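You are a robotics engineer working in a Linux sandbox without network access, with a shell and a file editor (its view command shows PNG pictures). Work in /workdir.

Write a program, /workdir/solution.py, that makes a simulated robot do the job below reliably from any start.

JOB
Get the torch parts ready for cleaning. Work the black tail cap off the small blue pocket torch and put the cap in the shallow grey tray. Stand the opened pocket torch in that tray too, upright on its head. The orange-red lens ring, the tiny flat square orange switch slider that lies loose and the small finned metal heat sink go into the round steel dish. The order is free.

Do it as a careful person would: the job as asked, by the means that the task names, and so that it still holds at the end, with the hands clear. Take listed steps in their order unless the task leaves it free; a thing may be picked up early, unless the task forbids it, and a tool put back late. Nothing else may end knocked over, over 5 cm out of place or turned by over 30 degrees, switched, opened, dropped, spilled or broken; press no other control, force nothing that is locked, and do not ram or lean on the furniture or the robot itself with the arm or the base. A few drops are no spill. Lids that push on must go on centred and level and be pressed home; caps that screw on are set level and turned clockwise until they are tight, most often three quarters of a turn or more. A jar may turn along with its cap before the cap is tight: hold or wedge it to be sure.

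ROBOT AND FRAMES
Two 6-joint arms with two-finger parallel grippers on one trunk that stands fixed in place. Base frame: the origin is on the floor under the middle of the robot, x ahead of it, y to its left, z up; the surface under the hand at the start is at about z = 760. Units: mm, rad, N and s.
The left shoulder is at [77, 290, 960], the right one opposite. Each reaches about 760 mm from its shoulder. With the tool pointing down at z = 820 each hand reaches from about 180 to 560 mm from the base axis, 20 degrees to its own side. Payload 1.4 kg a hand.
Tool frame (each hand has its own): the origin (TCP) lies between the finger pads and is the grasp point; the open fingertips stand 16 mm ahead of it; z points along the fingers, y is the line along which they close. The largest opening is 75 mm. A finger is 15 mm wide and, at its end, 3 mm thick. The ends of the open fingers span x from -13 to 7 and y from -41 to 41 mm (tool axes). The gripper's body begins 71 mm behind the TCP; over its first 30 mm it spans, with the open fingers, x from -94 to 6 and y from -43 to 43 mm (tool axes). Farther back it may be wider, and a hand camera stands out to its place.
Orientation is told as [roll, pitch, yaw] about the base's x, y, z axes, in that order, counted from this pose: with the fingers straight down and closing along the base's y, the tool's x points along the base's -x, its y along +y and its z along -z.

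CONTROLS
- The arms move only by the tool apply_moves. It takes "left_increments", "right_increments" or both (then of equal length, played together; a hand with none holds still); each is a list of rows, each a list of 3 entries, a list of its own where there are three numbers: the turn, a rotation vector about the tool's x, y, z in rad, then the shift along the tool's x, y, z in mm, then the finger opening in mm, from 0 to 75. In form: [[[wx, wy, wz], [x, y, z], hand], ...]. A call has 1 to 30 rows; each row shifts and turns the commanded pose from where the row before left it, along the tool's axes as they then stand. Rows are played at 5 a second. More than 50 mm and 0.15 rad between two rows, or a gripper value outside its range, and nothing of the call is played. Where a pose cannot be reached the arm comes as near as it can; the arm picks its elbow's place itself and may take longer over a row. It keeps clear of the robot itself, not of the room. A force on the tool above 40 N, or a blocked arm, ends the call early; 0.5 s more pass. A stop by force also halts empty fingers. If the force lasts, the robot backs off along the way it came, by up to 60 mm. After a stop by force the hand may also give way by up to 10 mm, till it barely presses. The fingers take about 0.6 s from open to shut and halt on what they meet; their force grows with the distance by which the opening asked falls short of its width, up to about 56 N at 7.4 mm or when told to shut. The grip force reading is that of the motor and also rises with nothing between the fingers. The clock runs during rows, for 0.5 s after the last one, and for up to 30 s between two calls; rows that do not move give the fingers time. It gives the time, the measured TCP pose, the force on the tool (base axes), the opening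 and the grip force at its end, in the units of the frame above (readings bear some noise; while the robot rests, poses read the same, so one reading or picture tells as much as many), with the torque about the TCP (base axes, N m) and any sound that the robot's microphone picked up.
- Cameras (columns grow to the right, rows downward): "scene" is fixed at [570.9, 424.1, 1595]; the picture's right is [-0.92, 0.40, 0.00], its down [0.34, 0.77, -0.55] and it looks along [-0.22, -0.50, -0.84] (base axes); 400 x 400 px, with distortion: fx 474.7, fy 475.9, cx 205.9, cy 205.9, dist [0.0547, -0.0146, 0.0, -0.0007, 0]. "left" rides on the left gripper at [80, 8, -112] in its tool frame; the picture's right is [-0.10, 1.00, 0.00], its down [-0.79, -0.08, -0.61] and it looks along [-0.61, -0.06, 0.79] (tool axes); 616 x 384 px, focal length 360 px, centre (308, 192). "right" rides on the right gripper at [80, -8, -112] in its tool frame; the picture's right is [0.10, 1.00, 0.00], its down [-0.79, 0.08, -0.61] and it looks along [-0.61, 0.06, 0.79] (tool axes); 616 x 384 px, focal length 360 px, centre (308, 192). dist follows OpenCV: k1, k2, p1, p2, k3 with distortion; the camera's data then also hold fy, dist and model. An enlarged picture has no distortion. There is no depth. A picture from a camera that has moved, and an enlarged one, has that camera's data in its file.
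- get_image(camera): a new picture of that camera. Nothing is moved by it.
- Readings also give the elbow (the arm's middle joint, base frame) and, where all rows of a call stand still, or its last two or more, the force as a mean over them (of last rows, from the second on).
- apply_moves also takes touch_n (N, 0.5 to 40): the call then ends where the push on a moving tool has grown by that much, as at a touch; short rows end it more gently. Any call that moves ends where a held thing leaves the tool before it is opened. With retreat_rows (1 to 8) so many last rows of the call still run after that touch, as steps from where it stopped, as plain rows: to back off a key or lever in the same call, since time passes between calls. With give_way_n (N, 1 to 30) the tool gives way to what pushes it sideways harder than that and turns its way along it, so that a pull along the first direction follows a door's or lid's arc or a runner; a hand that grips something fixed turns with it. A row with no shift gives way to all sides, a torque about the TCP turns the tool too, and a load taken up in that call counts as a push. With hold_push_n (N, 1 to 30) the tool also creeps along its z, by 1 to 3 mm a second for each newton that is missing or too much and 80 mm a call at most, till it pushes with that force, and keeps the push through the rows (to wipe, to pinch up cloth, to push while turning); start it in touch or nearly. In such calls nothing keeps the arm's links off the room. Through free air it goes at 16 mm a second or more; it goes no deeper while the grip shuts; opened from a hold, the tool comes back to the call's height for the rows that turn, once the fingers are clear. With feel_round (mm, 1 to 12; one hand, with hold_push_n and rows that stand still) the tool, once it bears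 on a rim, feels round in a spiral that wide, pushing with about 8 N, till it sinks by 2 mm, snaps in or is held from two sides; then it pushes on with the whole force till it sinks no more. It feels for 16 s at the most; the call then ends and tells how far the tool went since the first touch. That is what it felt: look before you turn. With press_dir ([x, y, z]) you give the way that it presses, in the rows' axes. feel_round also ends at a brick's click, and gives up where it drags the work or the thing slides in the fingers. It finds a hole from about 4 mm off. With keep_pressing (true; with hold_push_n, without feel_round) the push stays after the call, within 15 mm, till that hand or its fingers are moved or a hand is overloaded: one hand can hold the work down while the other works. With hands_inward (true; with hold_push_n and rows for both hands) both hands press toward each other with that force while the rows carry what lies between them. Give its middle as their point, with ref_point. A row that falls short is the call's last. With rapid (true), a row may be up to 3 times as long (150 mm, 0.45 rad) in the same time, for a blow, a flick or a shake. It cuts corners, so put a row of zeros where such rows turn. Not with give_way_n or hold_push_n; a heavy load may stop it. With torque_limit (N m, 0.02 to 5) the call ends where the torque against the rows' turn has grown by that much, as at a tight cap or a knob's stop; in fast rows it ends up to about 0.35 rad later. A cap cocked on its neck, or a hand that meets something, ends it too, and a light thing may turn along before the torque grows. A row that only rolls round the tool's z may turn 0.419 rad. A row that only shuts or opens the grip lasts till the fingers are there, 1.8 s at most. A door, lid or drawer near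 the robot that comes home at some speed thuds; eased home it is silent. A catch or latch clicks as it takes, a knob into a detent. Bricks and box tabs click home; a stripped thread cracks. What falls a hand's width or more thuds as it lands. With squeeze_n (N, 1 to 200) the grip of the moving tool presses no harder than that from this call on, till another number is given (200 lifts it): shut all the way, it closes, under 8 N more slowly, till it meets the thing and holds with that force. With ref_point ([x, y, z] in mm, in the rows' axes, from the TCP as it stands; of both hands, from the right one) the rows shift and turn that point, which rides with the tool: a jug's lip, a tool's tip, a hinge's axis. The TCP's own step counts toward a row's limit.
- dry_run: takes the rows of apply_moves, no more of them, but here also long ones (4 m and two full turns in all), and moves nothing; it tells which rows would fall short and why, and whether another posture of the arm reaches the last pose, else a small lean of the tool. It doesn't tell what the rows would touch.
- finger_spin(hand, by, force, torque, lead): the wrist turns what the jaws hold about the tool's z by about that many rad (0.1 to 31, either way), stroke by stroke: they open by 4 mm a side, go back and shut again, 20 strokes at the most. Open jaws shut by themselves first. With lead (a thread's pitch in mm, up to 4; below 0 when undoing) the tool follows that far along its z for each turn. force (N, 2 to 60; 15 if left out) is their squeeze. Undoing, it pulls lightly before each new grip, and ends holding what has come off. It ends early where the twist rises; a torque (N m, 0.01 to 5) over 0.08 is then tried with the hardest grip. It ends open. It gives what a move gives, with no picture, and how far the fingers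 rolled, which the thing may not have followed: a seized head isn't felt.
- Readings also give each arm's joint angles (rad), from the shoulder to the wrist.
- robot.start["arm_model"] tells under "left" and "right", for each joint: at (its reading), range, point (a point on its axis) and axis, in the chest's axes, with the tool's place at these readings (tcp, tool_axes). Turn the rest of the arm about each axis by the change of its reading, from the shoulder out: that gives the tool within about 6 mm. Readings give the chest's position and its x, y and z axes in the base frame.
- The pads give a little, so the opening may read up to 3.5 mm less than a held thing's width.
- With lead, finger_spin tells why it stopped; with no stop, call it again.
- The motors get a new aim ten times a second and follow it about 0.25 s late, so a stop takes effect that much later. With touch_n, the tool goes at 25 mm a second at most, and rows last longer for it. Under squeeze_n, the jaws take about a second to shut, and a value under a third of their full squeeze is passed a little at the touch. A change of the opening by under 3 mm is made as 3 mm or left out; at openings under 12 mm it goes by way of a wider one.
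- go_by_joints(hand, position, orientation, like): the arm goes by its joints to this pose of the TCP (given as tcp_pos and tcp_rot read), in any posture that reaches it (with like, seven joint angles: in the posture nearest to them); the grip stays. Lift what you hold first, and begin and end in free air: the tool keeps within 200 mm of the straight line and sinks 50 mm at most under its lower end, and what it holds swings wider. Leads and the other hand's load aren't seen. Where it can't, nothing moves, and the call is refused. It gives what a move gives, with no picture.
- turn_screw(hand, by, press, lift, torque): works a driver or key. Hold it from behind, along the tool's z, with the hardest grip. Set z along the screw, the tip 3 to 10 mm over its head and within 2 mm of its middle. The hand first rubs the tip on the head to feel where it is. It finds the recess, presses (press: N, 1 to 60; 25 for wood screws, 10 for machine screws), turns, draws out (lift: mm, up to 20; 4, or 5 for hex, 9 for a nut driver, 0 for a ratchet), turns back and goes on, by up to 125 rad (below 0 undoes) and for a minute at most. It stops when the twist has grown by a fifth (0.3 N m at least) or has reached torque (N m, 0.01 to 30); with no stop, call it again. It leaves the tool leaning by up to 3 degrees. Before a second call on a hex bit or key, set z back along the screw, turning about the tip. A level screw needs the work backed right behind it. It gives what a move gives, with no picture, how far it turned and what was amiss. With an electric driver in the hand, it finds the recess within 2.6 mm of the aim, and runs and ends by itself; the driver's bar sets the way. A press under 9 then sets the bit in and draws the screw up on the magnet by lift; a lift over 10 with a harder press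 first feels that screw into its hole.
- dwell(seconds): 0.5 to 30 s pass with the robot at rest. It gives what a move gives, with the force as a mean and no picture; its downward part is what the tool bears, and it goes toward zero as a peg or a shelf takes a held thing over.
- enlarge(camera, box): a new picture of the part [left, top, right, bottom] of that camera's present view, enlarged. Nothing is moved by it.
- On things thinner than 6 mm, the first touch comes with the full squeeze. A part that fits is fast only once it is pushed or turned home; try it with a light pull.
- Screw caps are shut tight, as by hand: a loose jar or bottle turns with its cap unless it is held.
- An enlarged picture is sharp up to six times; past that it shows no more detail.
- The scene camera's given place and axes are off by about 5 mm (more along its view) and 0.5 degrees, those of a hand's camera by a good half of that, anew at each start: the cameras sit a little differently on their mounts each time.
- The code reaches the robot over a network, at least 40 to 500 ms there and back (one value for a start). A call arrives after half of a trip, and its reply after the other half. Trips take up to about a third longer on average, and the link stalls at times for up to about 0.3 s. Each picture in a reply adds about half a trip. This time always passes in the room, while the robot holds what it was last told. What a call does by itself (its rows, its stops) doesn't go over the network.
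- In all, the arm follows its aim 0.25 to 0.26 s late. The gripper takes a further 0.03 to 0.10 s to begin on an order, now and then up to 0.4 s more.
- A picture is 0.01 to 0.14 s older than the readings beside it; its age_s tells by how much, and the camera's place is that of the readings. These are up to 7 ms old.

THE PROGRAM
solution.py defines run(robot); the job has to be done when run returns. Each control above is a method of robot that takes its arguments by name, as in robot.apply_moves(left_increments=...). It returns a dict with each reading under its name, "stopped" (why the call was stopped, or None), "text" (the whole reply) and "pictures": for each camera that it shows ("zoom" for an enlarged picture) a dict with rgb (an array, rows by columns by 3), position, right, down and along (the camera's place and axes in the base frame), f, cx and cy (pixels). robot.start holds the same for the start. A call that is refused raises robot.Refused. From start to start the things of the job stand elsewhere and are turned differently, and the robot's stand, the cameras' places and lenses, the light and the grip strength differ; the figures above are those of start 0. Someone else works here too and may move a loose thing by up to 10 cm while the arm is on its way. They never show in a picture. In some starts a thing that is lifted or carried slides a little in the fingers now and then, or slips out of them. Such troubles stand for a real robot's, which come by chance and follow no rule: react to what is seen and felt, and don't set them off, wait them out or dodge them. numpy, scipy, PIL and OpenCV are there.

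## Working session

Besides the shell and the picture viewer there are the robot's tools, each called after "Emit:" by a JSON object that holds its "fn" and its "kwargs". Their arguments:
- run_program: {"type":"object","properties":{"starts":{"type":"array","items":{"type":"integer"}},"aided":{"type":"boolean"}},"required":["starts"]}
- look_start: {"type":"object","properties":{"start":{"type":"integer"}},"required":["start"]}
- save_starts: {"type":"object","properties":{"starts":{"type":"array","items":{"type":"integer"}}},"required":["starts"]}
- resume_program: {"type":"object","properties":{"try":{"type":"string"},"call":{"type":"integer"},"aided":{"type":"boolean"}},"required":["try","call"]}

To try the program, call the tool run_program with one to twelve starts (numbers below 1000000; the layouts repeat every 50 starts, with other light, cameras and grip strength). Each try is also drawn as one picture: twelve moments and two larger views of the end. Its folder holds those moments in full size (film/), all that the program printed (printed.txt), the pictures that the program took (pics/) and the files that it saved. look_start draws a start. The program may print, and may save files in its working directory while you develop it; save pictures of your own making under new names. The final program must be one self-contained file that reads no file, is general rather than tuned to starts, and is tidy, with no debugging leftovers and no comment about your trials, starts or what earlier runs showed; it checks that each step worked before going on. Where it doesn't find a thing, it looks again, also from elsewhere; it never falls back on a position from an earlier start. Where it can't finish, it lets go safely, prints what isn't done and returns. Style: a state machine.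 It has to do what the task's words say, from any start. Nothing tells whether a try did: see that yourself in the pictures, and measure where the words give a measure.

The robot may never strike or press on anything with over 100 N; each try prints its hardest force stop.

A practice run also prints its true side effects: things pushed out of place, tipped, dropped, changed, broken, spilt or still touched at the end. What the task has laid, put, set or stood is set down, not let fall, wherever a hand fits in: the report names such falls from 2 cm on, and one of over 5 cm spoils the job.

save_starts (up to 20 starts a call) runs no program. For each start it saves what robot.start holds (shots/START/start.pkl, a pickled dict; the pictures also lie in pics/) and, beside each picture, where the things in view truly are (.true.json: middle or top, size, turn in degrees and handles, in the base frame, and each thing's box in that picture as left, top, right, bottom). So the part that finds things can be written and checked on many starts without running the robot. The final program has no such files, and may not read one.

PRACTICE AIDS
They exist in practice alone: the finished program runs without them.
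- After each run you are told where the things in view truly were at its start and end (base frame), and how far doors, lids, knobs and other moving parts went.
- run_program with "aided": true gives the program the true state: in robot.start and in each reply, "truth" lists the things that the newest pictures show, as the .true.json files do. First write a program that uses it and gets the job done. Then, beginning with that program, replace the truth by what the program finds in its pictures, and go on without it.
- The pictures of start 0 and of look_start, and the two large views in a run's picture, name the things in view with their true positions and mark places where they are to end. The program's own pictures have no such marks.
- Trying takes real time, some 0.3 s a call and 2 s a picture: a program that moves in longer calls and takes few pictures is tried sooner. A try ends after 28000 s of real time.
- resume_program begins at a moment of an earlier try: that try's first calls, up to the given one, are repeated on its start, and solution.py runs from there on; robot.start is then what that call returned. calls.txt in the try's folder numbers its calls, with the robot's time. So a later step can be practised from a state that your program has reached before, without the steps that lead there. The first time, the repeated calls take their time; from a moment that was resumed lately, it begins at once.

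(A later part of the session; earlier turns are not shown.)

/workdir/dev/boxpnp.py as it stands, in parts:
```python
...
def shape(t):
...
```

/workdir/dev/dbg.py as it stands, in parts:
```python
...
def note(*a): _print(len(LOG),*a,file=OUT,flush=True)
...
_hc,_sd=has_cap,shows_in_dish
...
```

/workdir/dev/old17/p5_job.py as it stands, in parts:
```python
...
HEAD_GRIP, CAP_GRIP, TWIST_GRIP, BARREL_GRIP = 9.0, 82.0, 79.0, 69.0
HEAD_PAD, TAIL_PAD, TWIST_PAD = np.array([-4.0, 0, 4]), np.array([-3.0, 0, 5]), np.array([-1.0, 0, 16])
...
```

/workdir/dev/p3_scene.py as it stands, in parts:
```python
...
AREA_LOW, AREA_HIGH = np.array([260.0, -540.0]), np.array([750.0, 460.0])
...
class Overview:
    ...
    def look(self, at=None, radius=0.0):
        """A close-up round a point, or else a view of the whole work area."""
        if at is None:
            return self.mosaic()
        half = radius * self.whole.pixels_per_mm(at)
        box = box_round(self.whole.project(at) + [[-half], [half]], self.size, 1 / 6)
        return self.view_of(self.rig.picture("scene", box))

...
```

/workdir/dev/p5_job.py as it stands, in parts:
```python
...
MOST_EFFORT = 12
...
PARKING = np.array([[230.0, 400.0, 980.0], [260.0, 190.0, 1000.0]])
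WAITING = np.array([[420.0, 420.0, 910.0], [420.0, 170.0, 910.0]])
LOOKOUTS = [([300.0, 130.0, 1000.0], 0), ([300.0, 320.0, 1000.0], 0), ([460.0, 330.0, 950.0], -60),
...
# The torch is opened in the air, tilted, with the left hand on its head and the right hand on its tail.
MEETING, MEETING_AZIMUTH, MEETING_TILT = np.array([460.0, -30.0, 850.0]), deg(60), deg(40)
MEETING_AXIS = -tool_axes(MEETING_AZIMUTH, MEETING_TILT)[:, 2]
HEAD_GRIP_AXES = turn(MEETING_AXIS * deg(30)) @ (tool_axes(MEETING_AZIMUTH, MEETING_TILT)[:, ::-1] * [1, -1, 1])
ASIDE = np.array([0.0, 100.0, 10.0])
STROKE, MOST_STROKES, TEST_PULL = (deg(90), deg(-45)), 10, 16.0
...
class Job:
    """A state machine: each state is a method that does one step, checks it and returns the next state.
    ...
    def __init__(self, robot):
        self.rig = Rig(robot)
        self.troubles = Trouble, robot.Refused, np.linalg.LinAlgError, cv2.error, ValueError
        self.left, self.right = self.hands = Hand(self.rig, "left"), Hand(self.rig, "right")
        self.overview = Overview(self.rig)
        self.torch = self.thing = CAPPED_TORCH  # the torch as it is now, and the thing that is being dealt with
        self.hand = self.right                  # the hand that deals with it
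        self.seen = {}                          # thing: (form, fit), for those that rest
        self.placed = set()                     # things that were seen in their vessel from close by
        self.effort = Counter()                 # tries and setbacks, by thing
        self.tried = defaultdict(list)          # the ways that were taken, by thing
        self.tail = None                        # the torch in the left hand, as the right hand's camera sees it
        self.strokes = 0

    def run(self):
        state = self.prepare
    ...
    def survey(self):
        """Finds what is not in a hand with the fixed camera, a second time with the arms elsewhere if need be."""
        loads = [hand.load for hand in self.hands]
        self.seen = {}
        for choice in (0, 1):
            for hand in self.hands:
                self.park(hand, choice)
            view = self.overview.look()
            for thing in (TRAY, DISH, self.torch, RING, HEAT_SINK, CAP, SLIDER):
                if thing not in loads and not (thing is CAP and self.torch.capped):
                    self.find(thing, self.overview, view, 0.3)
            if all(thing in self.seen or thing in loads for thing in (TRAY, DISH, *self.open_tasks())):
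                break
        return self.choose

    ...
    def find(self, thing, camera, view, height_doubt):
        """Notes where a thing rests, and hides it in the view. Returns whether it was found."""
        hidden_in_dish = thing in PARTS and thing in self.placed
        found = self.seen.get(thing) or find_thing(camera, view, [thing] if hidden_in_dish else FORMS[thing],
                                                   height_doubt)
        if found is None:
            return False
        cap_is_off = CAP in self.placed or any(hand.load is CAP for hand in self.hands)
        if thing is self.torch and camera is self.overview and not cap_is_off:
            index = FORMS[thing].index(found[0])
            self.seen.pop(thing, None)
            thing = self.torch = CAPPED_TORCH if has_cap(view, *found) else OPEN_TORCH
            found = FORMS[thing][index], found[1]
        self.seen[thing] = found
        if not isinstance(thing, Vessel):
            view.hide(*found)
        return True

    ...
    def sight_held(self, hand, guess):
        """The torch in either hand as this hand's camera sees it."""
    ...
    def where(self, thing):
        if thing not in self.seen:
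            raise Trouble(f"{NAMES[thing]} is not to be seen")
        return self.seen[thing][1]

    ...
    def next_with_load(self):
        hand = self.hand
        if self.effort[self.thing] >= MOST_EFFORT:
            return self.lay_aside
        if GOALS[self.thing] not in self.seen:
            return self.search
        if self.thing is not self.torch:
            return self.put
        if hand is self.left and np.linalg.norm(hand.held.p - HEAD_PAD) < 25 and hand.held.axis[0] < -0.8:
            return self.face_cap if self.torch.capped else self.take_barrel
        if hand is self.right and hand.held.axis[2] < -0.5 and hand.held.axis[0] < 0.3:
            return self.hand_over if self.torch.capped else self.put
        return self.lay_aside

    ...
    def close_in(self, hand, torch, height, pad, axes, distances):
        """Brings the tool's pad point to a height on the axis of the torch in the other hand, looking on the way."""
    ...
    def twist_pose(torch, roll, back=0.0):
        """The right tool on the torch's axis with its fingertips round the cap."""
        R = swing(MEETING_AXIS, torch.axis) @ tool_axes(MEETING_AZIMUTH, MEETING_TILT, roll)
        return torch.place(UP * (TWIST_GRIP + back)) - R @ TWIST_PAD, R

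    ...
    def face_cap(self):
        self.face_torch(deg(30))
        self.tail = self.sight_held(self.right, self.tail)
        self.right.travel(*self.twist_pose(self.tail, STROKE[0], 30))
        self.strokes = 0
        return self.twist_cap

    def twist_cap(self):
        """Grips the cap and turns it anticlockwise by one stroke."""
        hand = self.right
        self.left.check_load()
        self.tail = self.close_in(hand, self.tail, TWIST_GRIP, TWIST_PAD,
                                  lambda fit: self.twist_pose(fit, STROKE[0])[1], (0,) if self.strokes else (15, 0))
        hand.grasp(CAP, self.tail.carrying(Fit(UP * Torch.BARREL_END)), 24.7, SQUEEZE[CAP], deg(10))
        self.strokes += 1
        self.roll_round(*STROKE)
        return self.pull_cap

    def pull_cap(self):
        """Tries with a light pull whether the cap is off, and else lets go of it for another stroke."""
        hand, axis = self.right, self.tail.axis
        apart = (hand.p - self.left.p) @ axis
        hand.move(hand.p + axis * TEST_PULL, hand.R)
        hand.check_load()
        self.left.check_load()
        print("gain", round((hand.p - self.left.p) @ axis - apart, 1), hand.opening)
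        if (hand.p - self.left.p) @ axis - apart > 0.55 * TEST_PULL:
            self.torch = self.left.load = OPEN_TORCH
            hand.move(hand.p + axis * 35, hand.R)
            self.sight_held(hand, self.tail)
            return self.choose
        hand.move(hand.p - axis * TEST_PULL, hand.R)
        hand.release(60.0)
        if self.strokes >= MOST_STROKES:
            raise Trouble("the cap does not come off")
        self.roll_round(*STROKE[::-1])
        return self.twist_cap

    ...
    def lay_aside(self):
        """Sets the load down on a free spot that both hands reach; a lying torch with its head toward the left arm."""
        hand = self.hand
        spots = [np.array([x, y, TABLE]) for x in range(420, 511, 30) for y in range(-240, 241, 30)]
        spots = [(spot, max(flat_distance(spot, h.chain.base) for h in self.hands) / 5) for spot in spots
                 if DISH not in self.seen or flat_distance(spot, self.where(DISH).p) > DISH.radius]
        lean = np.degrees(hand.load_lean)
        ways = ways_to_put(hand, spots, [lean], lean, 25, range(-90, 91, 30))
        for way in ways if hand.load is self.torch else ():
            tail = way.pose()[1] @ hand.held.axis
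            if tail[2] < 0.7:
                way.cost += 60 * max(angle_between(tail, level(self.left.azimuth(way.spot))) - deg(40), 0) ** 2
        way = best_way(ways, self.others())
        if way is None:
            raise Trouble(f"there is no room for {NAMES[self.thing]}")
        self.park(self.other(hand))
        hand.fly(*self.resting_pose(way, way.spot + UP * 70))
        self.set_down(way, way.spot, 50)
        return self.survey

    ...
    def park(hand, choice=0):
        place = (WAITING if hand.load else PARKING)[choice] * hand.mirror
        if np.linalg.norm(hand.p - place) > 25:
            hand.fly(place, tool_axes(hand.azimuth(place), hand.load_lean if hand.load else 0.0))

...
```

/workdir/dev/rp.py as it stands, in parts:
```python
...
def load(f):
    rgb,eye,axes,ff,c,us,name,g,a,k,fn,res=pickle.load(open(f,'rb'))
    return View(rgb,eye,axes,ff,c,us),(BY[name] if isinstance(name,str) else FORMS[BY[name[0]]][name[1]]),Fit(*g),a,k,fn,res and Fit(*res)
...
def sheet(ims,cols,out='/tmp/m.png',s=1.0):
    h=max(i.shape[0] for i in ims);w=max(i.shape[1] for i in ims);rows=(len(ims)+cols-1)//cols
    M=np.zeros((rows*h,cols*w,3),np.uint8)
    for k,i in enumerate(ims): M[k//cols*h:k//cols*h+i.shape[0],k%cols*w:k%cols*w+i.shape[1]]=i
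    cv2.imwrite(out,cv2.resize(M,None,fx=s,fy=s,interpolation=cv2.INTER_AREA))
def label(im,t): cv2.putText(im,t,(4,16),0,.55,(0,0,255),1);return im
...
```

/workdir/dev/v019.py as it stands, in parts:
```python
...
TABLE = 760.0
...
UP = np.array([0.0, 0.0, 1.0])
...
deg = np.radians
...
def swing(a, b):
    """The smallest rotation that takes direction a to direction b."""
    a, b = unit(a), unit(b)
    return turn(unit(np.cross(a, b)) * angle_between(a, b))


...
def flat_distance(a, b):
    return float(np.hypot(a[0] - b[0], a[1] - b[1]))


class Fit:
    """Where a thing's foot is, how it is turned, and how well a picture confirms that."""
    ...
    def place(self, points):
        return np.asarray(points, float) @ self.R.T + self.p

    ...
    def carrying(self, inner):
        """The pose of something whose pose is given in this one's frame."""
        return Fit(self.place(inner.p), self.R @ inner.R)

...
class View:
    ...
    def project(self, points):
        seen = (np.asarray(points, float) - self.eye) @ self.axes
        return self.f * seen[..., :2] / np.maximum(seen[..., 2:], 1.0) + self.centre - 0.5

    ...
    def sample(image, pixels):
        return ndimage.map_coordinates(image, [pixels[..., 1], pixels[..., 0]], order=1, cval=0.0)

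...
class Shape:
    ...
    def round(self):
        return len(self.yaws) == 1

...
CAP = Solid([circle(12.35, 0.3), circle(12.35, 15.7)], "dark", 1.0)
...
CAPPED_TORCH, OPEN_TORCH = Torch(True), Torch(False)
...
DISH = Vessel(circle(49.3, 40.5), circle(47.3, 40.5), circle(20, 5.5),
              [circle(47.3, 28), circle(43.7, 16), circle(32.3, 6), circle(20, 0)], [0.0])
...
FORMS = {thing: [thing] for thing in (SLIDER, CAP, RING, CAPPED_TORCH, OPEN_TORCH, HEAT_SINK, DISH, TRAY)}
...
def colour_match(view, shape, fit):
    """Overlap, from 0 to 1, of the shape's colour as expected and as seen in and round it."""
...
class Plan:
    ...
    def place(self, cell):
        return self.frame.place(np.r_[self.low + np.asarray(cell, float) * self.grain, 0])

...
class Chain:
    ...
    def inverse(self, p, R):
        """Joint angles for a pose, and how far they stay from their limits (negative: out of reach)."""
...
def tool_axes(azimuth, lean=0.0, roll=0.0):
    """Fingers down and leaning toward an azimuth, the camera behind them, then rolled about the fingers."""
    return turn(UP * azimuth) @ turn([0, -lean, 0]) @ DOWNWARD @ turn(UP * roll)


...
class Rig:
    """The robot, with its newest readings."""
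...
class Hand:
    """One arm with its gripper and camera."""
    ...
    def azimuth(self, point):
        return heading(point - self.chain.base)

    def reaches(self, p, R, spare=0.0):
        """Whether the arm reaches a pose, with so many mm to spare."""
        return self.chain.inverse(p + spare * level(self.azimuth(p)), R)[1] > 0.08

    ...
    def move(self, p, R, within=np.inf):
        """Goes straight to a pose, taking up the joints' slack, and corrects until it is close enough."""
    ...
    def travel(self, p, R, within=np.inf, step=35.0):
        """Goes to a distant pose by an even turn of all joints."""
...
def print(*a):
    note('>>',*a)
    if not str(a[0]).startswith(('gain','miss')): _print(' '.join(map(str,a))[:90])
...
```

```bash
cd /workdir/dev; cat p3_scene.py p4_plan.py dbg.py e30.py b.sh tr.sh rp.py
```

```text
# ---------------------------------------------------------------- finding things on the table

AREA_LOW, AREA_HIGH = np.array([260.0, -540.0]), np.array([750.0, 460.0])
AREA_MIDDLE = np.r_[(AREA_LOW + AREA_HIGH) / 2, TABLE]


class Overview:
    """The fixed camera."""

    PIXELS_PER_MM = 1.15

    def __init__(self, rig):
        self.rig = rig
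        picture = rig.start["pictures"]["scene"]
        self.whole, self.size = self.view_of(picture), np.array(picture["rgb"].shape[1::-1])

    @staticmethod
    def view_of(picture):
        return View(picture["rgb"], picture["position"], camera_axes(picture), picture["f"],
                    (picture["cx"], picture["cy"]))

    def look(self, at=None, radius=0.0):
        """A close-up round a point, or else a view of the whole work area."""
        if at is None:
            return self.mosaic()
        half = radius * self.whole.pixels_per_mm(at)
        box = box_round(self.whole.project(at) + [[-half], [half]], self.size, 1 / 6)
        return self.view_of(self.rig.picture("scene", box))

    def mosaic(self):
        """One sharp view, put together from enlarged pictures."""
        whole = self.rig.picture("scene")["rgb"]
        corners = [[x, y, TABLE] for x in (AREA_LOW[0], AREA_HIGH[0]) for y in (AREA_LOW[1], AREA_HIGH[1])]
        pixels = np.clip(self.whole.project(corners), 0, self.size)
        low, high = pixels.min(axis=0), pixels.max(axis=0)
        zoom = max(self.PIXELS_PER_MM / self.whole.pixels_per_mm(AREA_MIDDLE), 1.0)
        side = np.floor(self.size / zoom)
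        f = self.whole.f * zoom
        centre = (self.whole.centre - low) * zoom
        canvas = np.zeros((*np.int32((high - low) * zoom)[::-1], 4), np.uint8)
        counts = np.ceil((high - low) / (side - 4)).astype(int)
        for cell in np.ndindex(*counts):
            corner = np.clip(low - 2 + np.array(cell) * (side - 4), 0, self.size - side).astype(int)
            (left, top), (right, bottom) = corner, corner + side.astype(int)
            tile = self.rig.picture("scene", [left, top, right, bottom])
            gain = whole[top:bottom, left:right].mean(axis=(0, 1)) / (tile["rgb"].mean(axis=(0, 1)) + 0.1)
            layer = np.uint8(np.dstack([np.clip(tile["rgb"] * gain, 0, 255), np.ones(tile["rgb"].shape[:2])]))
            scale = f / tile["f"]
            shift = centre - 0.5 - scale * (np.array([tile["cx"], tile["cy"]]) - 0.5)
            cv2.warpAffine(layer, np.c_[scale * np.eye(2), shift], canvas.shape[1::-1], canvas,
                           cv2.INTER_LINEAR, cv2.BORDER_TRANSPARENT)
        return View(canvas[..., :3], self.whole.eye, self.whole.axes, f, centre, canvas[..., 3] > 0)


def likely_spots(view, shape):
    """Places where a small thing may lie, the likeliest first: patches of its size on a bare ground."""
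    plan = Plan(view, Fit(AREA_MIDDLE + shape.middle), (AREA_HIGH - AREA_LOW) / 2, 1.0)
    busy = np.minimum(plan.steepness / 5, 1)
    look = busy if shape.channel == "any" else view.sample(np.float32(view.colours[shape.channel]), plan.pixels)
    bare = (1 - busy) * (view.sample(view.grey, plan.pixels) > 85)

    def mean(image, radii):
        return cv2.blur(image, (int(radii * shape.radius) | 1,) * 2)

    def around(image):
        return (4.6 ** 2 * mean(image, 4.6) - 3.0 ** 2 * mean(image, 3.0)) / (4.6 ** 2 - 3.0 ** 2)

    score = cv2.GaussianBlur((mean(look, 1.3) - around(look)) * np.minimum(around(bare) + 0.4, 1), (0, 0), 1.5)
    peaks = np.argwhere((score == ndimage.maximum_filter(score, 31)) & (score > 0.2))
    return [plan.place(cell[::-1]) - shape.middle for cell in sorted(peaks, key=lambda c: -score[tuple(c)])]


def find_thing(camera, view, forms, height_doubt):
    """A thing in one of these forms, as (form, fit), or None. Small things are checked in close-ups."""

    def best_of(picture, guess, within, least):
        found = []
        for form in forms:
            fit = locate(picture, form, Fit(guess), within, height_doubt)
            if fit and fit.support > least:
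                found.append((form, fit))
                if fit.support > 0.8:
                    break
        return max(found, key=lambda item: item[1].support, default=None)

    if forms[0].radius > 16:
        return best_of(view, AREA_MIDDLE, (AREA_HIGH - AREA_LOW) / 2, 0.44 if forms[0].channel == "any" else 0.6)
    for spot in likely_spots(view, forms[0])[:6]:
        found = best_of(camera.look(spot, 30), spot, 15, 0.75 if forms[0] is CAP else 0.62)
        if found:
            return found
    return None


def cap_darkness(view, torch):
    """How much is dark of the place that only the cap would darken, on the tail of a torch in this pose."""
    tail = torch.carrying(Fit(UP * Torch.BARREL_END))
    bore = Solid([circle(Torch.BORE + 1, 0)], "dark", 1.0)
    place = painted(view, CAP, tail) & ~painted(view, CAPPED_TORCH, torch) & ~painted(view, bore, tail)
    return np.count_nonzero(view.colours["dark"] & place) / max(np.count_nonzero(place), 1)


def shows_in_dish(view, part, dish):
    """Whether the view into the dish shows this part."""
    floor = Fit(dish.p + UP * DISH.floor)
    if part.channel == "any":
        return any(find_outlined(view, form, floor, 30, form.yaws, 0.4).support > 0.3 for form in FORMS[part])
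    mouth = cv2.fillConvexPoly(np.zeros(view.usable.shape, np.uint8), np.int32(view.project(dish.place(DISH.mouth))), 1)
    return np.count_nonzero(view.colours[part.channel] & (mouth > 0)) > 0.3 * painted(view, part, floor).sum()


# ---------------------------------------------------------------- choosing how the hand comes in

def filled(corners):
    """Points spread through the hull of these corners."""
    return np.vstack([np.linspace(a, b, 9) for i, a in enumerate(corners) for b in corners[:i]])


FINGER_POINTS = filled(Hand.FINGER)
BODY_POINTS = np.vstack([filled(np.array([[x, y, -71.0] for x in (-94, 6) for y in (-60, 60)])),
                         filled(np.array([[x, y, z] for x in (60, 96) for y in (-22, 22) for z in (-130.0, -96.0)]))])
TOE = np.array([Fingertips.CORNER, 0.0, Fingertips.END])

# Heights on the torch's axis, and the tool's points that are brought there.
HEAD_GRIP, CAP_GRIP, TWIST_GRIP, BARREL_GRIP = 9.0, 82.0, 79.0, 69.0
HEAD_PAD, TAIL_PAD, TWIST_PAD = np.array([-4.0, 0, 4]), np.array([-3.0, 0, 5]), np.array([-1.0, 0, 16])

# How a resting thing is taken: the tool's azimuth counted from the thing's own, the width that the fingers meet,
# the point of the thing's floor where they meet it, and by how much they turn it as they shut.
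Grip = namedtuple("Grip", "twist width anchor skew", defaults=(np.zeros(3), 0.0))


class Way:
    """A way for a hand to meet a spot: the tool's azimuth and lean, and the tool's point that comes to the spot."""

    def __init__(self, hand, spot, azimuth, lean, point, opening, cost, grip=None):
        self.hand, self.spot, self.azimuth, self.lean, self.point = hand, spot, azimuth, lean, point
        self.opening, self.cost, self.grip = opening, cost, grip

    def pose(self):
        R = tool_axes(self.azimuth, self.lean)
        return self.spot - R @ self.point, R

    def is_like(self, other):
        return (self.hand is other.hand and flat_distance(self.spot, other.spot) < 35
                and abs(wrapped(self.azimuth - other.azimuth)) < deg(20))

    def within_reach(self, spare):
        p, R = self.pose()
        return self.hand.reaches(p, R, spare) and self.hand.reaches(drawn_back(p, R), R)

    def clearance(self, obstacles):
        """The least gap to other things. A load comes straight down, an empty hand along its fingers."""
        p, R = self.pose()
        finger = FINGER_POINTS + [0, self.opening / 2, 0]
        points = np.vstack([finger, finger * [1, -1, 1], BODY_POINTS])
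        if self.hand.load and not self.grip:
            points = np.vstack([points, self.hand.held.place(self.hand.load.hull)])
        else:
            points = np.vstack([points - UP * back for back in (0, 12, 25, 45, 70)])
        lowest = (p + BODY_POINTS @ R.T)[:, 2].min() - TABLE
        return min([lowest] + [shape.gaps(fit.local(p + points @ R.T)).min() for shape, fit in obstacles])


def best_way(ways, obstacles):
    """The cheapest way, with a price on coming near other things or the end of the arm's reach. None if none goes."""
    best, best_cost = None, np.inf
    for way in sorted(ways, key=lambda w: w.cost):
        if way.cost >= best_cost:
            break
        cost = way.cost + 0.3 * max(16 - way.clearance(obstacles), 0) ** 2
        for spare, price in ((12, 80), (28, 18), (45, 0)):
            if cost + price < best_cost and way.within_reach(spare):
                best, best_cost = way, cost + price
    return best


def tail_grip_point(height, lean):
    """Where the torch's foot lies in the frame of a tool that holds it at this height with this lean."""
    return TAIL_PAD + height * np.array([np.sin(lean), 0, np.cos(lean)])


def toe_point(lean):
    """Where a low thing's foot lies in the frame of a tool whose fingertips stand on the table beside it."""
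    return TOE + 5 * np.cos(2 * lean) * np.array([-np.cos(lean), 0, np.sin(lean)])


def ways_to_tail(hand, torch, fit, cost):
    """Ways to take the standing torch by its upper end."""
    height = CAP_GRIP if torch.capped else BARREL_GRIP
    return [Way(hand, fit.p, hand.azimuth(fit.p) + deg(side), deg(lean), tail_grip_point(height, deg(lean)),
                Hand.OPEN, cost + abs(lean - 28) + abs(side) / 3, Grip(0.0, 24.5, UP * height))
            for lean in range(20, 46, 5) for side in range(-45, 46, 15)]


def ways_to_pinch(hand, fit, grips, leans, best_lean, cost):
    """Ways to take a low thing with the fingertips on the table."""
    ways = []
    for grip in grips:
        spot = fit.place(grip.anchor)
        ahead = hand.azimuth(spot)
        side = wrapped(fit.yaw + grip.twist - ahead)
        for lean, room in product(leans, (25, 15) if abs(side) < deg(112) else ()):
            opening = min(grip.width + room + 40 * abs(grip.skew), Hand.OPEN)
            price = abs(lean - best_lean) + 8 * abs(side) + 40 * abs(grip.skew) + grip.width - room / 2
            ways.append(Way(hand, spot, ahead + side, deg(lean), toe_point(deg(lean)), opening, cost + price, grip))
    return ways


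def ways_to_take(hands, form, fit):
    """Ways to take a resting thing. The first of the hands is the one that should have it."""
    leans, ways = range(10, 51, 5), []
    for hand, cost in zip(hands, (0, 100)):
        if isinstance(form, Torch):
            ways += ways_to_tail(hand, form, fit, cost)
        elif isinstance(form.thing, Torch):
            head, barrel = form.posture.place(np.outer([HEAD_GRIP, form.thing.top - 14], UP)) * [1, 1, 0]
            across = [Grip(deg(end - skew), 25.5, barrel, deg(skew)) for end in (0, 180) for skew in range(-45, 46, 15)]
            ways += ways_to_pinch(hand, fit, across, leans, 28, 130 + cost / 5)
            if hand.side == "left":
                ways += ways_to_pinch(hand, fit, [Grip(0.0, 35.0, head)], (0, 5, 10, 15), 0, 0)
        else:
            twists = deg(np.arange(0, 360, 15 if form.round else 90))
            grips = [Grip(twist, np.ptp(form.hull @ level(twist + np.pi / 2))) for twist in twists]
            ways += ways_to_pinch(hand, fit, grips, leans, 14, cost)
    return ways


def ways_to_put(hand, spots, leans, best_lean, room, sides=(-30, 0, 30)):
    """Ways to set the load down at these spots, which are given with their costs. Angles are in degrees."""
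    points = {lean: hand.resting_point(tool_axes(0, deg(lean))) for lean in leans}
    return [Way(hand, spot, hand.azimuth(spot) + deg(side), deg(lean), points[lean],
                min(hand.load_width + room, Hand.OPEN), cost + abs(lean - best_lean) + abs(side) / 3)
            for (spot, cost), lean, side in product(spots, leans, sides)]


def viewing_pose(hand, place, azimuth, ahead):
    """A pose, as upright as the arm allows, that aims the fingers so many mm short of a place on the table."""
    for lean in deg(np.arange(5, 51, 5)):
        R = tool_axes(azimuth, lean)
        p = drawn_back(place - R @ [-ahead, 0, 0], R, CRUISE + 20)
        if hand.reaches(p, R, 35):
            return p, R
    raise Trouble(f"out of the {hand.side} arm's reach")




# ======== DEV ONLY
import pickle,os,sys
np.set_printoptions(precision=1,suppress=True,linewidth=200)
LOG=[];_call=Rig.call;OUT=open('trace.txt','w');_print=print
def note(*a): _print(len(LOG),*a,file=OUT,flush=True)
def print(*a):
    note('>>',*a)
    if not str(a[0]).startswith(('gain','miss')): _print(' '.join(map(str,a))[:90])
def call(self,control,**k):
    r=_call(self,control,**k);LOG.append((control,k,{a:b for a,b in r.items() if a!='pictures'}))
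    if 'left_tcp_pos' in r:
        extra=[l for l in r['text'].split('\n') if not l.startswith(('left','right','chest','clock'))]
        for h in ('left','right'):
            if h+'_increments' in k: note('   ',h[0],len(k[h+'_increments']),np.array(r[h+'_tcp_pos']),'F',r[h+'_force'],'op',r[h+'_opening'],r[h+'_grasp_force'],r['clock'],'push' if 'hold_push_n' in k else '',extra or '')
    return r
Rig.call=call
def draw(view,items,g=.7):
    im=(255*np.clip(view.rgb[:,:,::-1]/230,0,1)**g).astype(np.uint8).copy()
    e=cv2.morphologyEx(np.uint8(view.usable),cv2.MORPH_GRADIENT,np.ones((2,2),np.uint8))>0; im[e]=(0,120,0)
    for shape,fit in items:
        if fit is None: continue
        for ch,P,T,O in shape.outline(fit.local(view.eye)):
            for u in view.project(fit.place(P)):
                cv2.circle(im,tuple(np.int32(np.clip(u,-5000,5000)*8).tolist()),5,{'blue':(0,255,255),'dark':(255,0,255)}.get(ch,(0,255,0)),-1,shift=3)
    return im
os.makedirs('dbg',exist_ok=True);DEPTH=[0]
def spy(fn):
    def w(view,shape,guess,*a,**k):
        DEPTH[0]+=1
        try: f=fn(view,shape,guess,*a,**k)
        finally: DEPTH[0]-=1
        if DEPTH[0]==0:
            fi=FORMS[shape.thing].index(shape);n=NAMES[shape.thing].split()[-1]+(str(fi) if fi else '');base=f'dbg/{len(LOG):03d}_{n}'
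            note(' see',n,None if f is None else (f.p,'d',f.p-guess.p,np.degrees(f.axis)[:2],round(np.degrees(f.yaw)),round(float(f.support),2)))
            cv2.imwrite(base+'.jpg',draw(view,[(shape,f)]))
            if view.rgb.shape[1]<=616 or f is None or isinstance(shape.thing,Torch):
                pickle.dump((np.uint8(np.clip(view.rgb,0,255)),view.eye,view.axes,view.f,view.centre,view.usable,(NAMES[shape.thing],fi),(guess.p,guess.R),a,k,fn.__name__,f and (f.p,f.R)),open(base+'.pkl','wb'))
        return f
    return w
locate,find_coloured=spy(locate),spy(find_coloured)
_best=best_way
def best_way(ways,obs):
    w=_best(ways,obs)
    if w: note(' way',w.hand.side,w.spot,'az',round(np.degrees(w.azimuth)),round(np.degrees(w.azimuth-w.hand.azimuth(w.spot))),'lean',round(np.degrees(w.lean)),'op %.0f'%w.opening,'gap %.0f'%w.clearance(obs),w.grip and (round(w.grip.width),round(np.degrees(w.grip.skew))))
    return w
_hc,_sd=has_cap,shows_in_dish
def has_cap(view,form,fit):
    note(' capmatch %.2f'%colour_match(view,CAP,fit.carrying(form.posture).carrying(Fit(UP*76))));return _hc(view,form,fit)
def shows_in_dish(view,part,dish):
    r=_sd(view,part,dish);note(' indish',NAMES[part],r);base=f'dbg/{len(LOG):03d}_indish';cv2.imwrite(base+'.jpg',draw(view,[(DISH,dish)]))
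    pickle.dump((np.uint8(np.clip(view.rgb,0,255)),view.eye,view.axes,view.f,view.centre,view.usable,(NAMES[part],0),(dish.p,dish.R),(),{},'indish',None),open(base+'.pkl','wb'));return r
def wrap(name):
    fn=getattr(Job,name)
    def w(self):
        note('==',name,NAMES[self.thing][4:]);return fn(self)
    w.__name__=name;setattr(Job,name,w)
for n in 'prepare survey search take hand_over face_cap twist_cap pull_cap take_barrel put lay_aside recover finish'.split(): wrap(n)
_run=run
def run(robot):
    try: _run(robot)
    finally: pickle.dump(LOG,open('log.pkl','wb'))

# ======== DEV ONLY: let go of a load in mid-carry to test the recoveries
PLANS={438:[(CAP,'right',2,.6),(HEAT_SINK,None,2,.5)],            #21
       530:[(OPEN_TORCH,'right',1,.5),(RING,None,2,.5)],          #22
       561:[(OPEN_TORCH,'left',1,.6),(SLIDER,None,2,.5)],         #23
       425:[(CAP,'right',3,.9),(HEAT_SINK,None,4,.5)],            #24
       547:[(OPEN_TORCH,'right',2,.9),(HEAT_SINK,None,1,.9)],     #25
       456:[(CAPPED_TORCH,'right',3,.9),(RING,None,3,.9)]}        #26
_hrun=Hand.run;COUNT=Counter();JOB=[]
_init=Job.__init__
def init(self,robot):
    _init(self,robot);JOB.append(self)
    x=[t for t in robot.start['truth'] if t['name']=='pocket torch'][0]['centre'][0]
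    self.plan=min(PLANS.items(),key=lambda kv:abs(kv[0]-x))[1]
Job.__init__=init
def hrun(self,poses,pause=0,**o):
    j=JOB[0];other=j.other(self)
    if self.load and len(poses)>=3 and other.load is not self.load and not (self.load is CAP and j.torch.capped):
        COUNT[self.load,self.side]+=1
        for load,side,n,share in j.plan:
            if load is self.load and side in (None,self.side) and COUNT[load,self.side]==n:
                _hrun(self,poses[:max(int(len(poses)*share),1)])
                self.grip(min(self.opening+14,75));self.grip(0.0)
                raise Trouble(f'TEST DROP {NAMES[load]} at {self.p.round()}')
    return _hrun(self,poses,pause,**o)
Hand.run=hrun
cd /workdir/dev; cat p[0-5]_*.py dbg.py $1 > ../solution.py; python3 -m py_compile ../solution.py
# usage: tr.sh run start [from to]
grep -v '^[0-9]*     [lr] ' /workdir/runs/$(printf %03d $1)_start$2/trace.txt | awk -v a=${3:-0} -v b=${4:-99999} '$1>=a&&$1<=b' | sed 's/array//g; s/[][(),'"'"']//g; s/  */ /g' | cut -c1-150
# replay a saved find
import sys,pickle,glob,os
src=''.join(open(f).read() for f in sorted(glob.glob('/workdir/dev/p[0-5]_*.py')))
exec(src)
np.set_printoptions(precision=2,suppress=True,linewidth=200)
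BY={v:k for k,v in NAMES.items()}
def load(f):
    rgb,eye,axes,ff,c,us,name,g,a,k,fn,res=pickle.load(open(f,'rb'))
    return View(rgb,eye,axes,ff,c,us),(BY[name] if isinstance(name,str) else FORMS[BY[name[0]]][name[1]]),Fit(*g),a,k,fn,res and Fit(*res)
def draw(view,items,g=.7):
    im=(255*np.clip(view.rgb[:,:,::-1]/230,0,1)**g).astype(np.uint8).copy()
    e=cv2.morphologyEx(np.uint8(view.usable),cv2.MORPH_GRADIENT,np.ones((2,2),np.uint8))>0; im[e]=(0,120,0)
    for shape,fit in items:
        if fit is None: continue
        for ch,P,T,O in shape.outline(fit.local(view.eye)):
            for u in view.project(fit.place(P)):
                cv2.circle(im,tuple(np.int32(np.clip(u,-5000,5000)*8).tolist()),5,{'blue':(0,255,255),'dark':(255,0,255)}.get(ch,(0,255,0)),-1,shift=3)
    return im
def sheet(ims,cols,out='/tmp/m.png',s=1.0):
    h=max(i.shape[0] for i in ims);w=max(i.shape[1] for i in ims);rows=(len(ims)+cols-1)//cols
    M=np.zeros((rows*h,cols*w,3),np.uint8)
    for k,i in enumerate(ims): M[k//cols*h:k//cols*h+i.shape[0],k%cols*w:k%cols*w+i.shape[1]]=i
    cv2.imwrite(out,cv2.resize(M,None,fx=s,fy=s,interpolation=cv2.INTER_AREA))
def label(im,t): cv2.putText(im,t,(4,16),0,.55,(0,0,255),1);return im
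def scatter(x,y,c=None,t='',w=290,h=220,xl=None,yl=None):
    im=np.full((h,w,3),255,np.uint8);xl=xl or max(np.abs(x).max(),1e-6)*1.05;yl=yl or max(np.abs(y).max(),1e-6)*1.05
    cv2.line(im,(w//2,0),(w//2,h),(200,200,200));cv2.line(im,(0,h//2),(w,h//2),(200,200,200));cv2.rectangle(im,(0,0),(w-1,h-1),(0,0,0))
    for i,(a,b) in enumerate(zip(x,y)): cv2.circle(im,(int(w/2+a/xl*w/2),int(h/2-b/yl*h/2)),2,(0,0,255) if c is not None and c[i] else (200,0,0),-1)
    cv2.putText(im,f'{t} x{xl:.3g} y{yl:.3g}',(3,12),0,.42,(0,0,0),1);return im
TN={SLIDER:'switch cap',HEAT_SINK:'used heat sink',CAP:'torch tail cap',RING:'lens ring',DISH:'steel dish',TRAY:'parts tray',CAPPED_TORCH:'pocket torch',OPEN_TORCH:'pocket torch'}
_L={}
def log(d):
    if d not in _L: _L[d]=pickle.load(open(d+'/log.pkl','rb'))
    return _L[d]
def truth(d,n,name):
    for c,k,r in log(d)[:n][::-1]:
        for t in r.get('truth') or []:
            if t['name']==name and 'centre' in t: return t
```

```bash
cd /workdir/dev; sh tr.sh 20 21 | grep -n -i "cap" | head -40; cat > /tmp/edge.py <<'EOF'
import sys; sys.path.insert(0,'/workdir/dev')
from rp import *
def front_edge(view):
    x = np.arange(AREA_LOW[0], 520, 5.0)
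    places = [[[a, b, TABLE] for b in range(-250, 251, 10)] for a in x]
    grey = np.median(view.sample(view.grey, view.project(places)), axis=1)
    return x[np.argmin(np.cumsum(grey - 125))], grey
ims=[]
seen=set()
for d in sorted(glob.glob('/workdir/runs/01[6-9]_start*'))[::-1]:
    s=int(d.split('start')[1])
    if s in seen: continue
    fs=sorted(glob.glob(d+'/dbg/*_torch.pkl'))
    if not fs: continue
    try: v,sh,g,a,k,fn,res=load(fs[0])
    except Exception as e: print(d,e);continue
    if v.rgb.shape[1]<=616: continue
    seen.add(s)
    e,grey=front_edge(v)
    print(s,e,np.int32(grey[::4]))
    x,y=np.meshgrid(np.arange(260,750,2.5),np.arange(460,-540,-2.5))
    P=v.project(np.dstack([x,y,np.full_like(x,TABLE)]))
    im=np.uint8(np.clip(np.dstack([v.sample(v.rgb[...,c],P) for c in (2,1,0)]),0,255)).copy()
    cv2.line(im,(int((e-260)/2.5),0),(int((e-260)/2.5),400),(0,0,255),1); ims.append(label(im,str(s)))
sheet(ims,8)
EOF
cp /tmp/edge.py t_edge.py; python3 t_edge.py
```

```text
7:17 capmatch 0.84
30:45 == face_cap pocket torch
32:48 == twist_cap pocket torch
36:55 == pull_cap pocket torch
38:59 == twist_cap pocket torch
41:66 == pull_cap pocket torch
43:70 == twist_cap pocket torch
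46:75 == pull_cap pocket torch
49:78 == put tail cap
51:82 >> put: TEST DROP the tail cap at 454. -235. 934.
52:82 == recover tail cap
53:84 == survey tail cap
65:103 see cap None
66:103 see cap1 677. -1.5 760. d 3. -3.5 -0. -0. -0. 102 0.56
67:104 see cap 686. -44.5 760. d 2. 6.5 -0. -0. 0. 11 0.5
68:104 see cap1 683.2 -48.8 760. d -0.8 2.2 0. 0.1 0. 18 0.58
69:105 see cap None
70:105 see cap1 346.8 -276.8 760. d -2.2 -2.8 0. -0. -0. 108 0.54
71:106 see cap None
72:106 see cap1 715.9 387.6 760. d -2.1 19.6 0. 0. 0. 179 0.56
73:107 see cap None
74:107 see cap1 722.9 108.8 760.1 d 13.9 -15.2 0.1 0.1 0. 18 0.55
75:108 see cap None
76:108 see cap1 None
78:125 see cap None
79:125 see cap1 677. -1.5 760. d 3. -3.5 -0. 0. -0. 102 0.56
80:126 see cap 685.9 -44.5 760. d 1.9 6.5 -0. -0. 0. -4 0.5
81:126 see cap1 683.8 -48.9 760. d -0.2 2.1 0. 0.1 0. 21 0.57
82:127 see cap None
83:127 see cap1 None
84:128 see cap None
85:128 see cap1 715.9 387.6 760. d -2.1 19.6 0. 0. 0. 179 0.55
86:129 see cap None
87:129 see cap1 None
88:130 see cap None
89:130 see cap1 None
108:170 capmatch 0.00
118:173 see cap None
119:173 see cap1 677. -1.5 760. d 3. -3.5 -0. -0. -0. 102 0.56
120:174 see cap 685.9 -44.5 760. d 1.9 6.5 0. -0. 0. -11 0.5
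26 365.0 [ 88  89  88  87  82  77 152 153 150 148 145 134 143]
25 315.0 [ 73  72  72 152 150 148 149 110 123 131 146 151 153]
24 370.0 [ 98 102 105  99  92  81 158 155 149 152 154 152 149]
23 360.0 [ 96 101 104  99  91  79 152 153 153 152 153 154 153]
22 405.0 [ 66  66  66  67  70  71  72  55 151 151 149 148 146]
21 350.0 [ 78  80  86  86  86 152 152 152 150 147 147 148 151]
19 420.0 [ 85  83  87  86  84  83  83  83  94 150 150 150 150]
15 360.0 [ 71  74  80  84  87  87 153 155 156 156 157 156 157]
18 315.0 [ 74  73  70 147 149 150 148 146 144 146 150 151 151]
17 505.0 [24 23 20 22 33 32 33 42 45 72 77 78 90]
```

View /tmp/m.png

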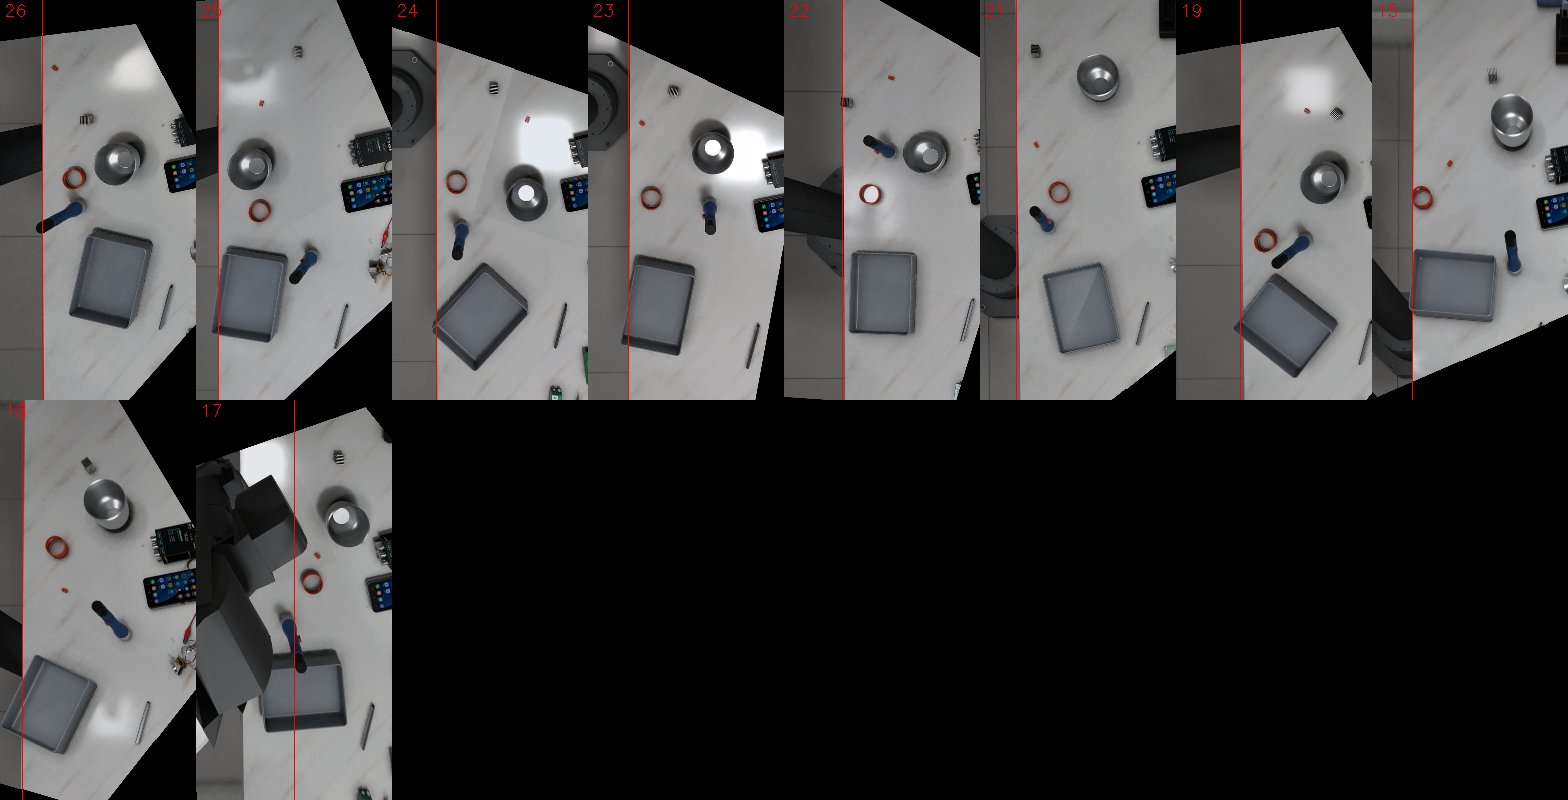

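```bash
cd /workdir/dev; sh tr.sh 20 21 | grep -i "see cap" | awk '$NF>0.7 && $NF!="None"' | head; ls /workdir/runs/018_start17/dbg | head; ls /workdir/shots/3 /workdir/shots/3/pics
```

```text
806 see cap1 549.5 -233.4 762.6 d 43.5 -38.4 2.6 -12.7 -6.9 19 0.8
011_dish.jpg
011_ring.jpg
011_torch.jpg
011_torch.pkl
011_tray.jpg
012_sink.jpg
012_sink.pkl
012_sink1.jpg
012_sink1.pkl
012_sink2.jpg
/workdir/shots/3:
pics
start.pkl

/workdir/shots/3/pics:
000_left.json
000_left.png
000_left.true.json
000_right.json
000_right.png
000_right.true.json
000_scene.json
000_scene.png
000_scene.true.json
```

```bash
cd /workdir/dev; python3 - <<'EOF'
import re
def sub(f,a,b):
    s=open(f).read(); assert s.count(a)==1,(f,a,s.count(a)); open(f,'w').write(s.replace(a,b))
sub('p3_scene.py','''def likely_spots(''','''def table_edge(view):
    """How far ahead of the robot the light table top begins."""
    x = np.arange(AREA_LOW[0], 430, 5.0)
    places = [[[a, y, TABLE] for y in range(-250, 251, 10)] for a in x]
    grey = np.percentile(view.sample(view.grey, view.project(places)), 70, axis=1)
    return x[np.argmin(np.cumsum(grey - 125))]


def likely_spots(''')
sub('p3_scene.py','''        if found:
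            return found
    return None
''','''        if found and found[1].shown > 0.8 and flat_distance(found[1].p, spot) < 30:
            return found
    return None
''')
sub('p5_job.py','''        if thing is self.torch and camera is self.overview and not cap_is_off:
            index = FORMS[thing].index(found[0])
            self.seen.pop(thing, None)
            thing = self.torch = CAPPED_TORCH if has_cap(view, *found) else OPEN_TORCH
''','''        if thing is self.torch and camera is self.overview and self.strokes and not cap_is_off:
            index, pose = FORMS[thing].index(found[0]), found[1].carrying(found[0].posture)
            self.seen.pop(thing, None)
            thing = self.torch = CAPPED_TORCH if cap_darkness(view, pose) > 0.62 else OPEN_TORCH
''')
sub('p5_job.py','''        self.strokes = 0

    def run''','''        self.strokes = 0                        # how often the cap was gripped and turned
        self.edge = None                        # where the table begins

    def run''')
sub('p5_job.py','''            view = self.overview.look()
''','''            view = self.overview.look()
            self.edge = self.edge or table_edge(view)
''')
sub('p5_job.py','''        self.right.travel(*self.twist_pose(self.tail, STROKE[0], 30))
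        self.strokes = 0
        return self.twist_cap
''','''        self.right.travel(*self.twist_pose(self.tail, STROKE[0], 30))
        self.tail = self.close_in_on_cap(15)
        return self.twist_cap
''')
sub('p5_job.py','''        self.tail = self.close_in(hand, self.tail, TWIST_GRIP, TWIST_PAD,
                                  lambda fit: self.twist_pose(fit, STROKE[0])[1], (0,) if self.strokes else (15, 0))
''','''        self.tail = self.close_in(hand, self.tail, TWIST_GRIP, TWIST_PAD,
                                  lambda fit: self.twist_pose(fit, STROKE[0])[1], (0,))
''')
sub('p5_job.py','''        self.tail = self.close_in_on_cap(15)
''','''        self.tail = self.sight_held(self.right, self.tail)
        self.right.move(*self.twist_pose(self.tail, STROKE[0], 15), 5.0)
''')
sub('p5_job.py','''        if self.strokes >= MOST_STROKES:
''','''        if self.strokes % MOST_STROKES == 0:
''')
sub('p5_job.py','''        if self.effort[self.thing] >= MOST_EFFORT:
            return self.lay_aside
''','''        if self.effort[self.thing] >= 1.5 * MOST_EFFORT:
            return self.lay_aside
''')
sub('p5_job.py','''for x in range(420, 511, 30) for y in range(-240, 241, 30)]
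        spots = [(spot, max(flat_distance(spot, h.chain.base) for h in self.hands) / 5) for spot in spots
                 if DISH not in self.seen or flat_distance(spot, self.where(DISH).p) > DISH.radius]
''','''for x in range(420, 571, 30) for y in range(-240, 241, 30)]
        spots = [(spot, max(flat_distance(spot, h.chain.base) for h in self.hands) / 5
                  + max(self.edge + 115 - spot[0], 0)) for spot in spots
                 if DISH not in self.seen or flat_distance(spot, self.where(DISH).p) > DISH.radius]
''')
sub('p5_job.py','''WAITING = np.array([[420.0, 420.0, 910.0], [420.0, 170.0, 910.0]])''','''WAITING = np.array([[490.0, 420.0, 910.0], [490.0, 170.0, 910.0]])''')
sub('p5_job.py','''hand.load_lean if hand.load else 0.0))''','''max(hand.load_lean, deg(15)) if hand.load else 0.0))''')
sub('p5_job.py','''np.array([460.0, -30.0, 850.0])''','''np.array([500.0, -30.0, 850.0])''')
sub('dbg.py','''_hc,_sd=has_cap,shows_in_dish
def has_cap(view,form,fit):
    note(' capmatch %.2f'%colour_match(view,CAP,fit.carrying(form.posture).carrying(Fit(UP*76))));return _hc(view,form,fit)
''','''_hc,_sd=cap_darkness,shows_in_dish
def cap_darkness(view,pose):
    r=_hc(view,pose);note(' capdark %.2f'%r);return r
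''')
EOF
cat > t_reach.py <<'EOF'
from rp import *
st=pickle.load(open('/workdir/shots/3/start.pkl','rb'))
class R: start=st
rig=Rig(R); L,Rr=Hand(rig,'left'),Hand(rig,'right')
for mx in (460,480,500,520):
    M=np.array([mx,-30,850.])
    out=[]
    # left on head
    p=M+MEETING_AXIS*HEAD_GRIP-HEAD_GRIP_AXES@HEAD_PAD
    q,m=L.chain.inverse(p,HEAD_GRIP_AXES); out.append(('L',round(m,2),[L.reaches(p,HEAD_GRIP_AXES,s) for s in (20,40,60,80)],q))
    p2=p+ASIDE; out.append(('La',round(L.chain.inverse(p2,HEAD_GRIP_AXES)[1],2)))
    out.append(('Lb',round(L.chain.inverse(p-HEAD_GRIP_AXES[:,2]*75,HEAD_GRIP_AXES)[1],2)))
    t=Fit(M,swing(UP,MEETING_AXIS))
    for roll in (90,45,0,-45):
        p,R_=Job.twist_pose(t,deg(roll)); q,m=Rr.chain.inverse(p,R_); out.append(('R',roll,round(m,2),q))
    for lean in (20,30,45):
        R_=tool_axes(MEETING_AZIMUTH,MEETING_TILT+deg(lean)); p=t.place(UP*82)-R_@TAIL_PAD; q,m=Rr.chain.inverse(p,R_); out.append(('Rg',lean,round(m,2),q))
    print(mx); [print('  ',*o) for o in out]
print(Rr.chain.limits.T)
for h in (L,Rr):
  for c in (0,1):
    pl=WAITING[c]*h.mirror
    print([ (l,h.reaches(pl,tool_axes(h.azimuth(pl),deg(l)),30)) for l in (0,15,30,45)])
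EOF
python3 t_reach.py
```

```text
460
   L 0.82 [True, True, True, True] [ 0.53  0.59  1.81 -0.    0.85 -1.02]
   La 0.68
   Lb 0.74
   R 90 1.08 [0.28 0.3  1.92 0.38 1.11 0.94]
   R 45 1.1 [0.35 0.3  1.84 0.43 1.15 0.22]
   R 0 1.12 [ 0.43  0.25  1.88  0.42  1.19 -0.5 ]
   R -45 0.83 [ 0.49  0.16  2.01  0.35  1.22 -1.23]
   Rg 20 0.81 [ 0.35  0.16  2.25 -0.19  0.98 -0.4 ]
   Rg 30 0.65 [ 0.31  0.19  2.4  -0.56  0.89 -0.3 ]
   Rg 45 0.29 [ 0.27  0.38  2.55 -1.24  0.79 -0.09]
480
   L 0.8 [True, True, True, True] [ 0.51  0.65  1.71  0.06  0.84 -1.05]
   La 0.67
   Lb 0.73
   R 90 1.07 [0.27 0.37 1.82 0.42 1.1  0.92]
   R 45 1.07 [0.33 0.37 1.74 0.47 1.14 0.2 ]
   R 0 1.09 [ 0.41  0.31  1.79  0.45  1.18 -0.52]
   R -45 0.8 [ 0.46  0.23  1.93  0.37  1.21 -1.26]
   Rg 20 0.89 [ 0.33  0.23  2.17 -0.17  0.97 -0.41]
   Rg 30 0.74 [ 0.29  0.25  2.32 -0.53  0.87 -0.31]
   Rg 45 0.34 [ 0.25  0.42  2.47 -1.2   0.78 -0.09]
500
   L 0.79 [True, True, True, True] [ 0.49  0.71  1.6   0.12  0.82 -1.07]
   La 0.67
   Lb 0.71
   R 90 1.06 [0.26 0.44 1.72 0.45 1.1  0.91]
   R 45 1.03 [0.32 0.44 1.64 0.5  1.13 0.18]
   R 0 1.05 [ 0.39  0.38  1.69  0.48  1.17 -0.53]
   R -45 0.78 [ 0.44  0.29  1.85  0.4   1.19 -1.28]
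   Rg 20 0.92 [ 0.31  0.29  2.08 -0.14  0.95 -0.42]
   Rg 30 0.82 [ 0.28  0.31  2.23 -0.5   0.86 -0.32]
   Rg 45 0.38 [ 0.24  0.47  2.39 -1.16  0.76 -0.09]
520
   L 0.78 [True, True, True, True] [ 0.47  0.77  1.49  0.19  0.81 -1.09]
   La 0.66
   Lb 0.71
   R 90 1.04 [0.24 0.51 1.61 0.49 1.09 0.9 ]
   R 45 0.99 [0.3  0.51 1.53 0.55 1.12 0.17]
   R 0 1.02 [ 0.37  0.45  1.59  0.52  1.16 -0.55]
   R -45 0.76 [ 0.42  0.36  1.76  0.43  1.18 -1.3 ]
   Rg 20 0.9 [ 0.3   0.35  1.99 -0.1   0.94 -0.44]
   Rg 30 0.81 [ 0.26  0.37  2.15 -0.47  0.84 -0.33]
   Rg 45 0.42 [ 0.22  0.51  2.3  -1.11  0.75 -0.09]
[[-2.58 -1.54  0.03 -1.54  0.03 -2.06]
 [ 3.02  2.06  3.05  1.54  3.11  2.06]]
[(0, False), (15, True), (30, True), (45, True)]
[(0, False), (15, True), (30, True), (45, True)]
[(0, False), (15, True), (30, True), (45, True)]
[(0, False), (15, True), (30, True), (45, True)]
```

```bash
cd /workdir/dev; sh b.sh
```

```text
(no output)
```

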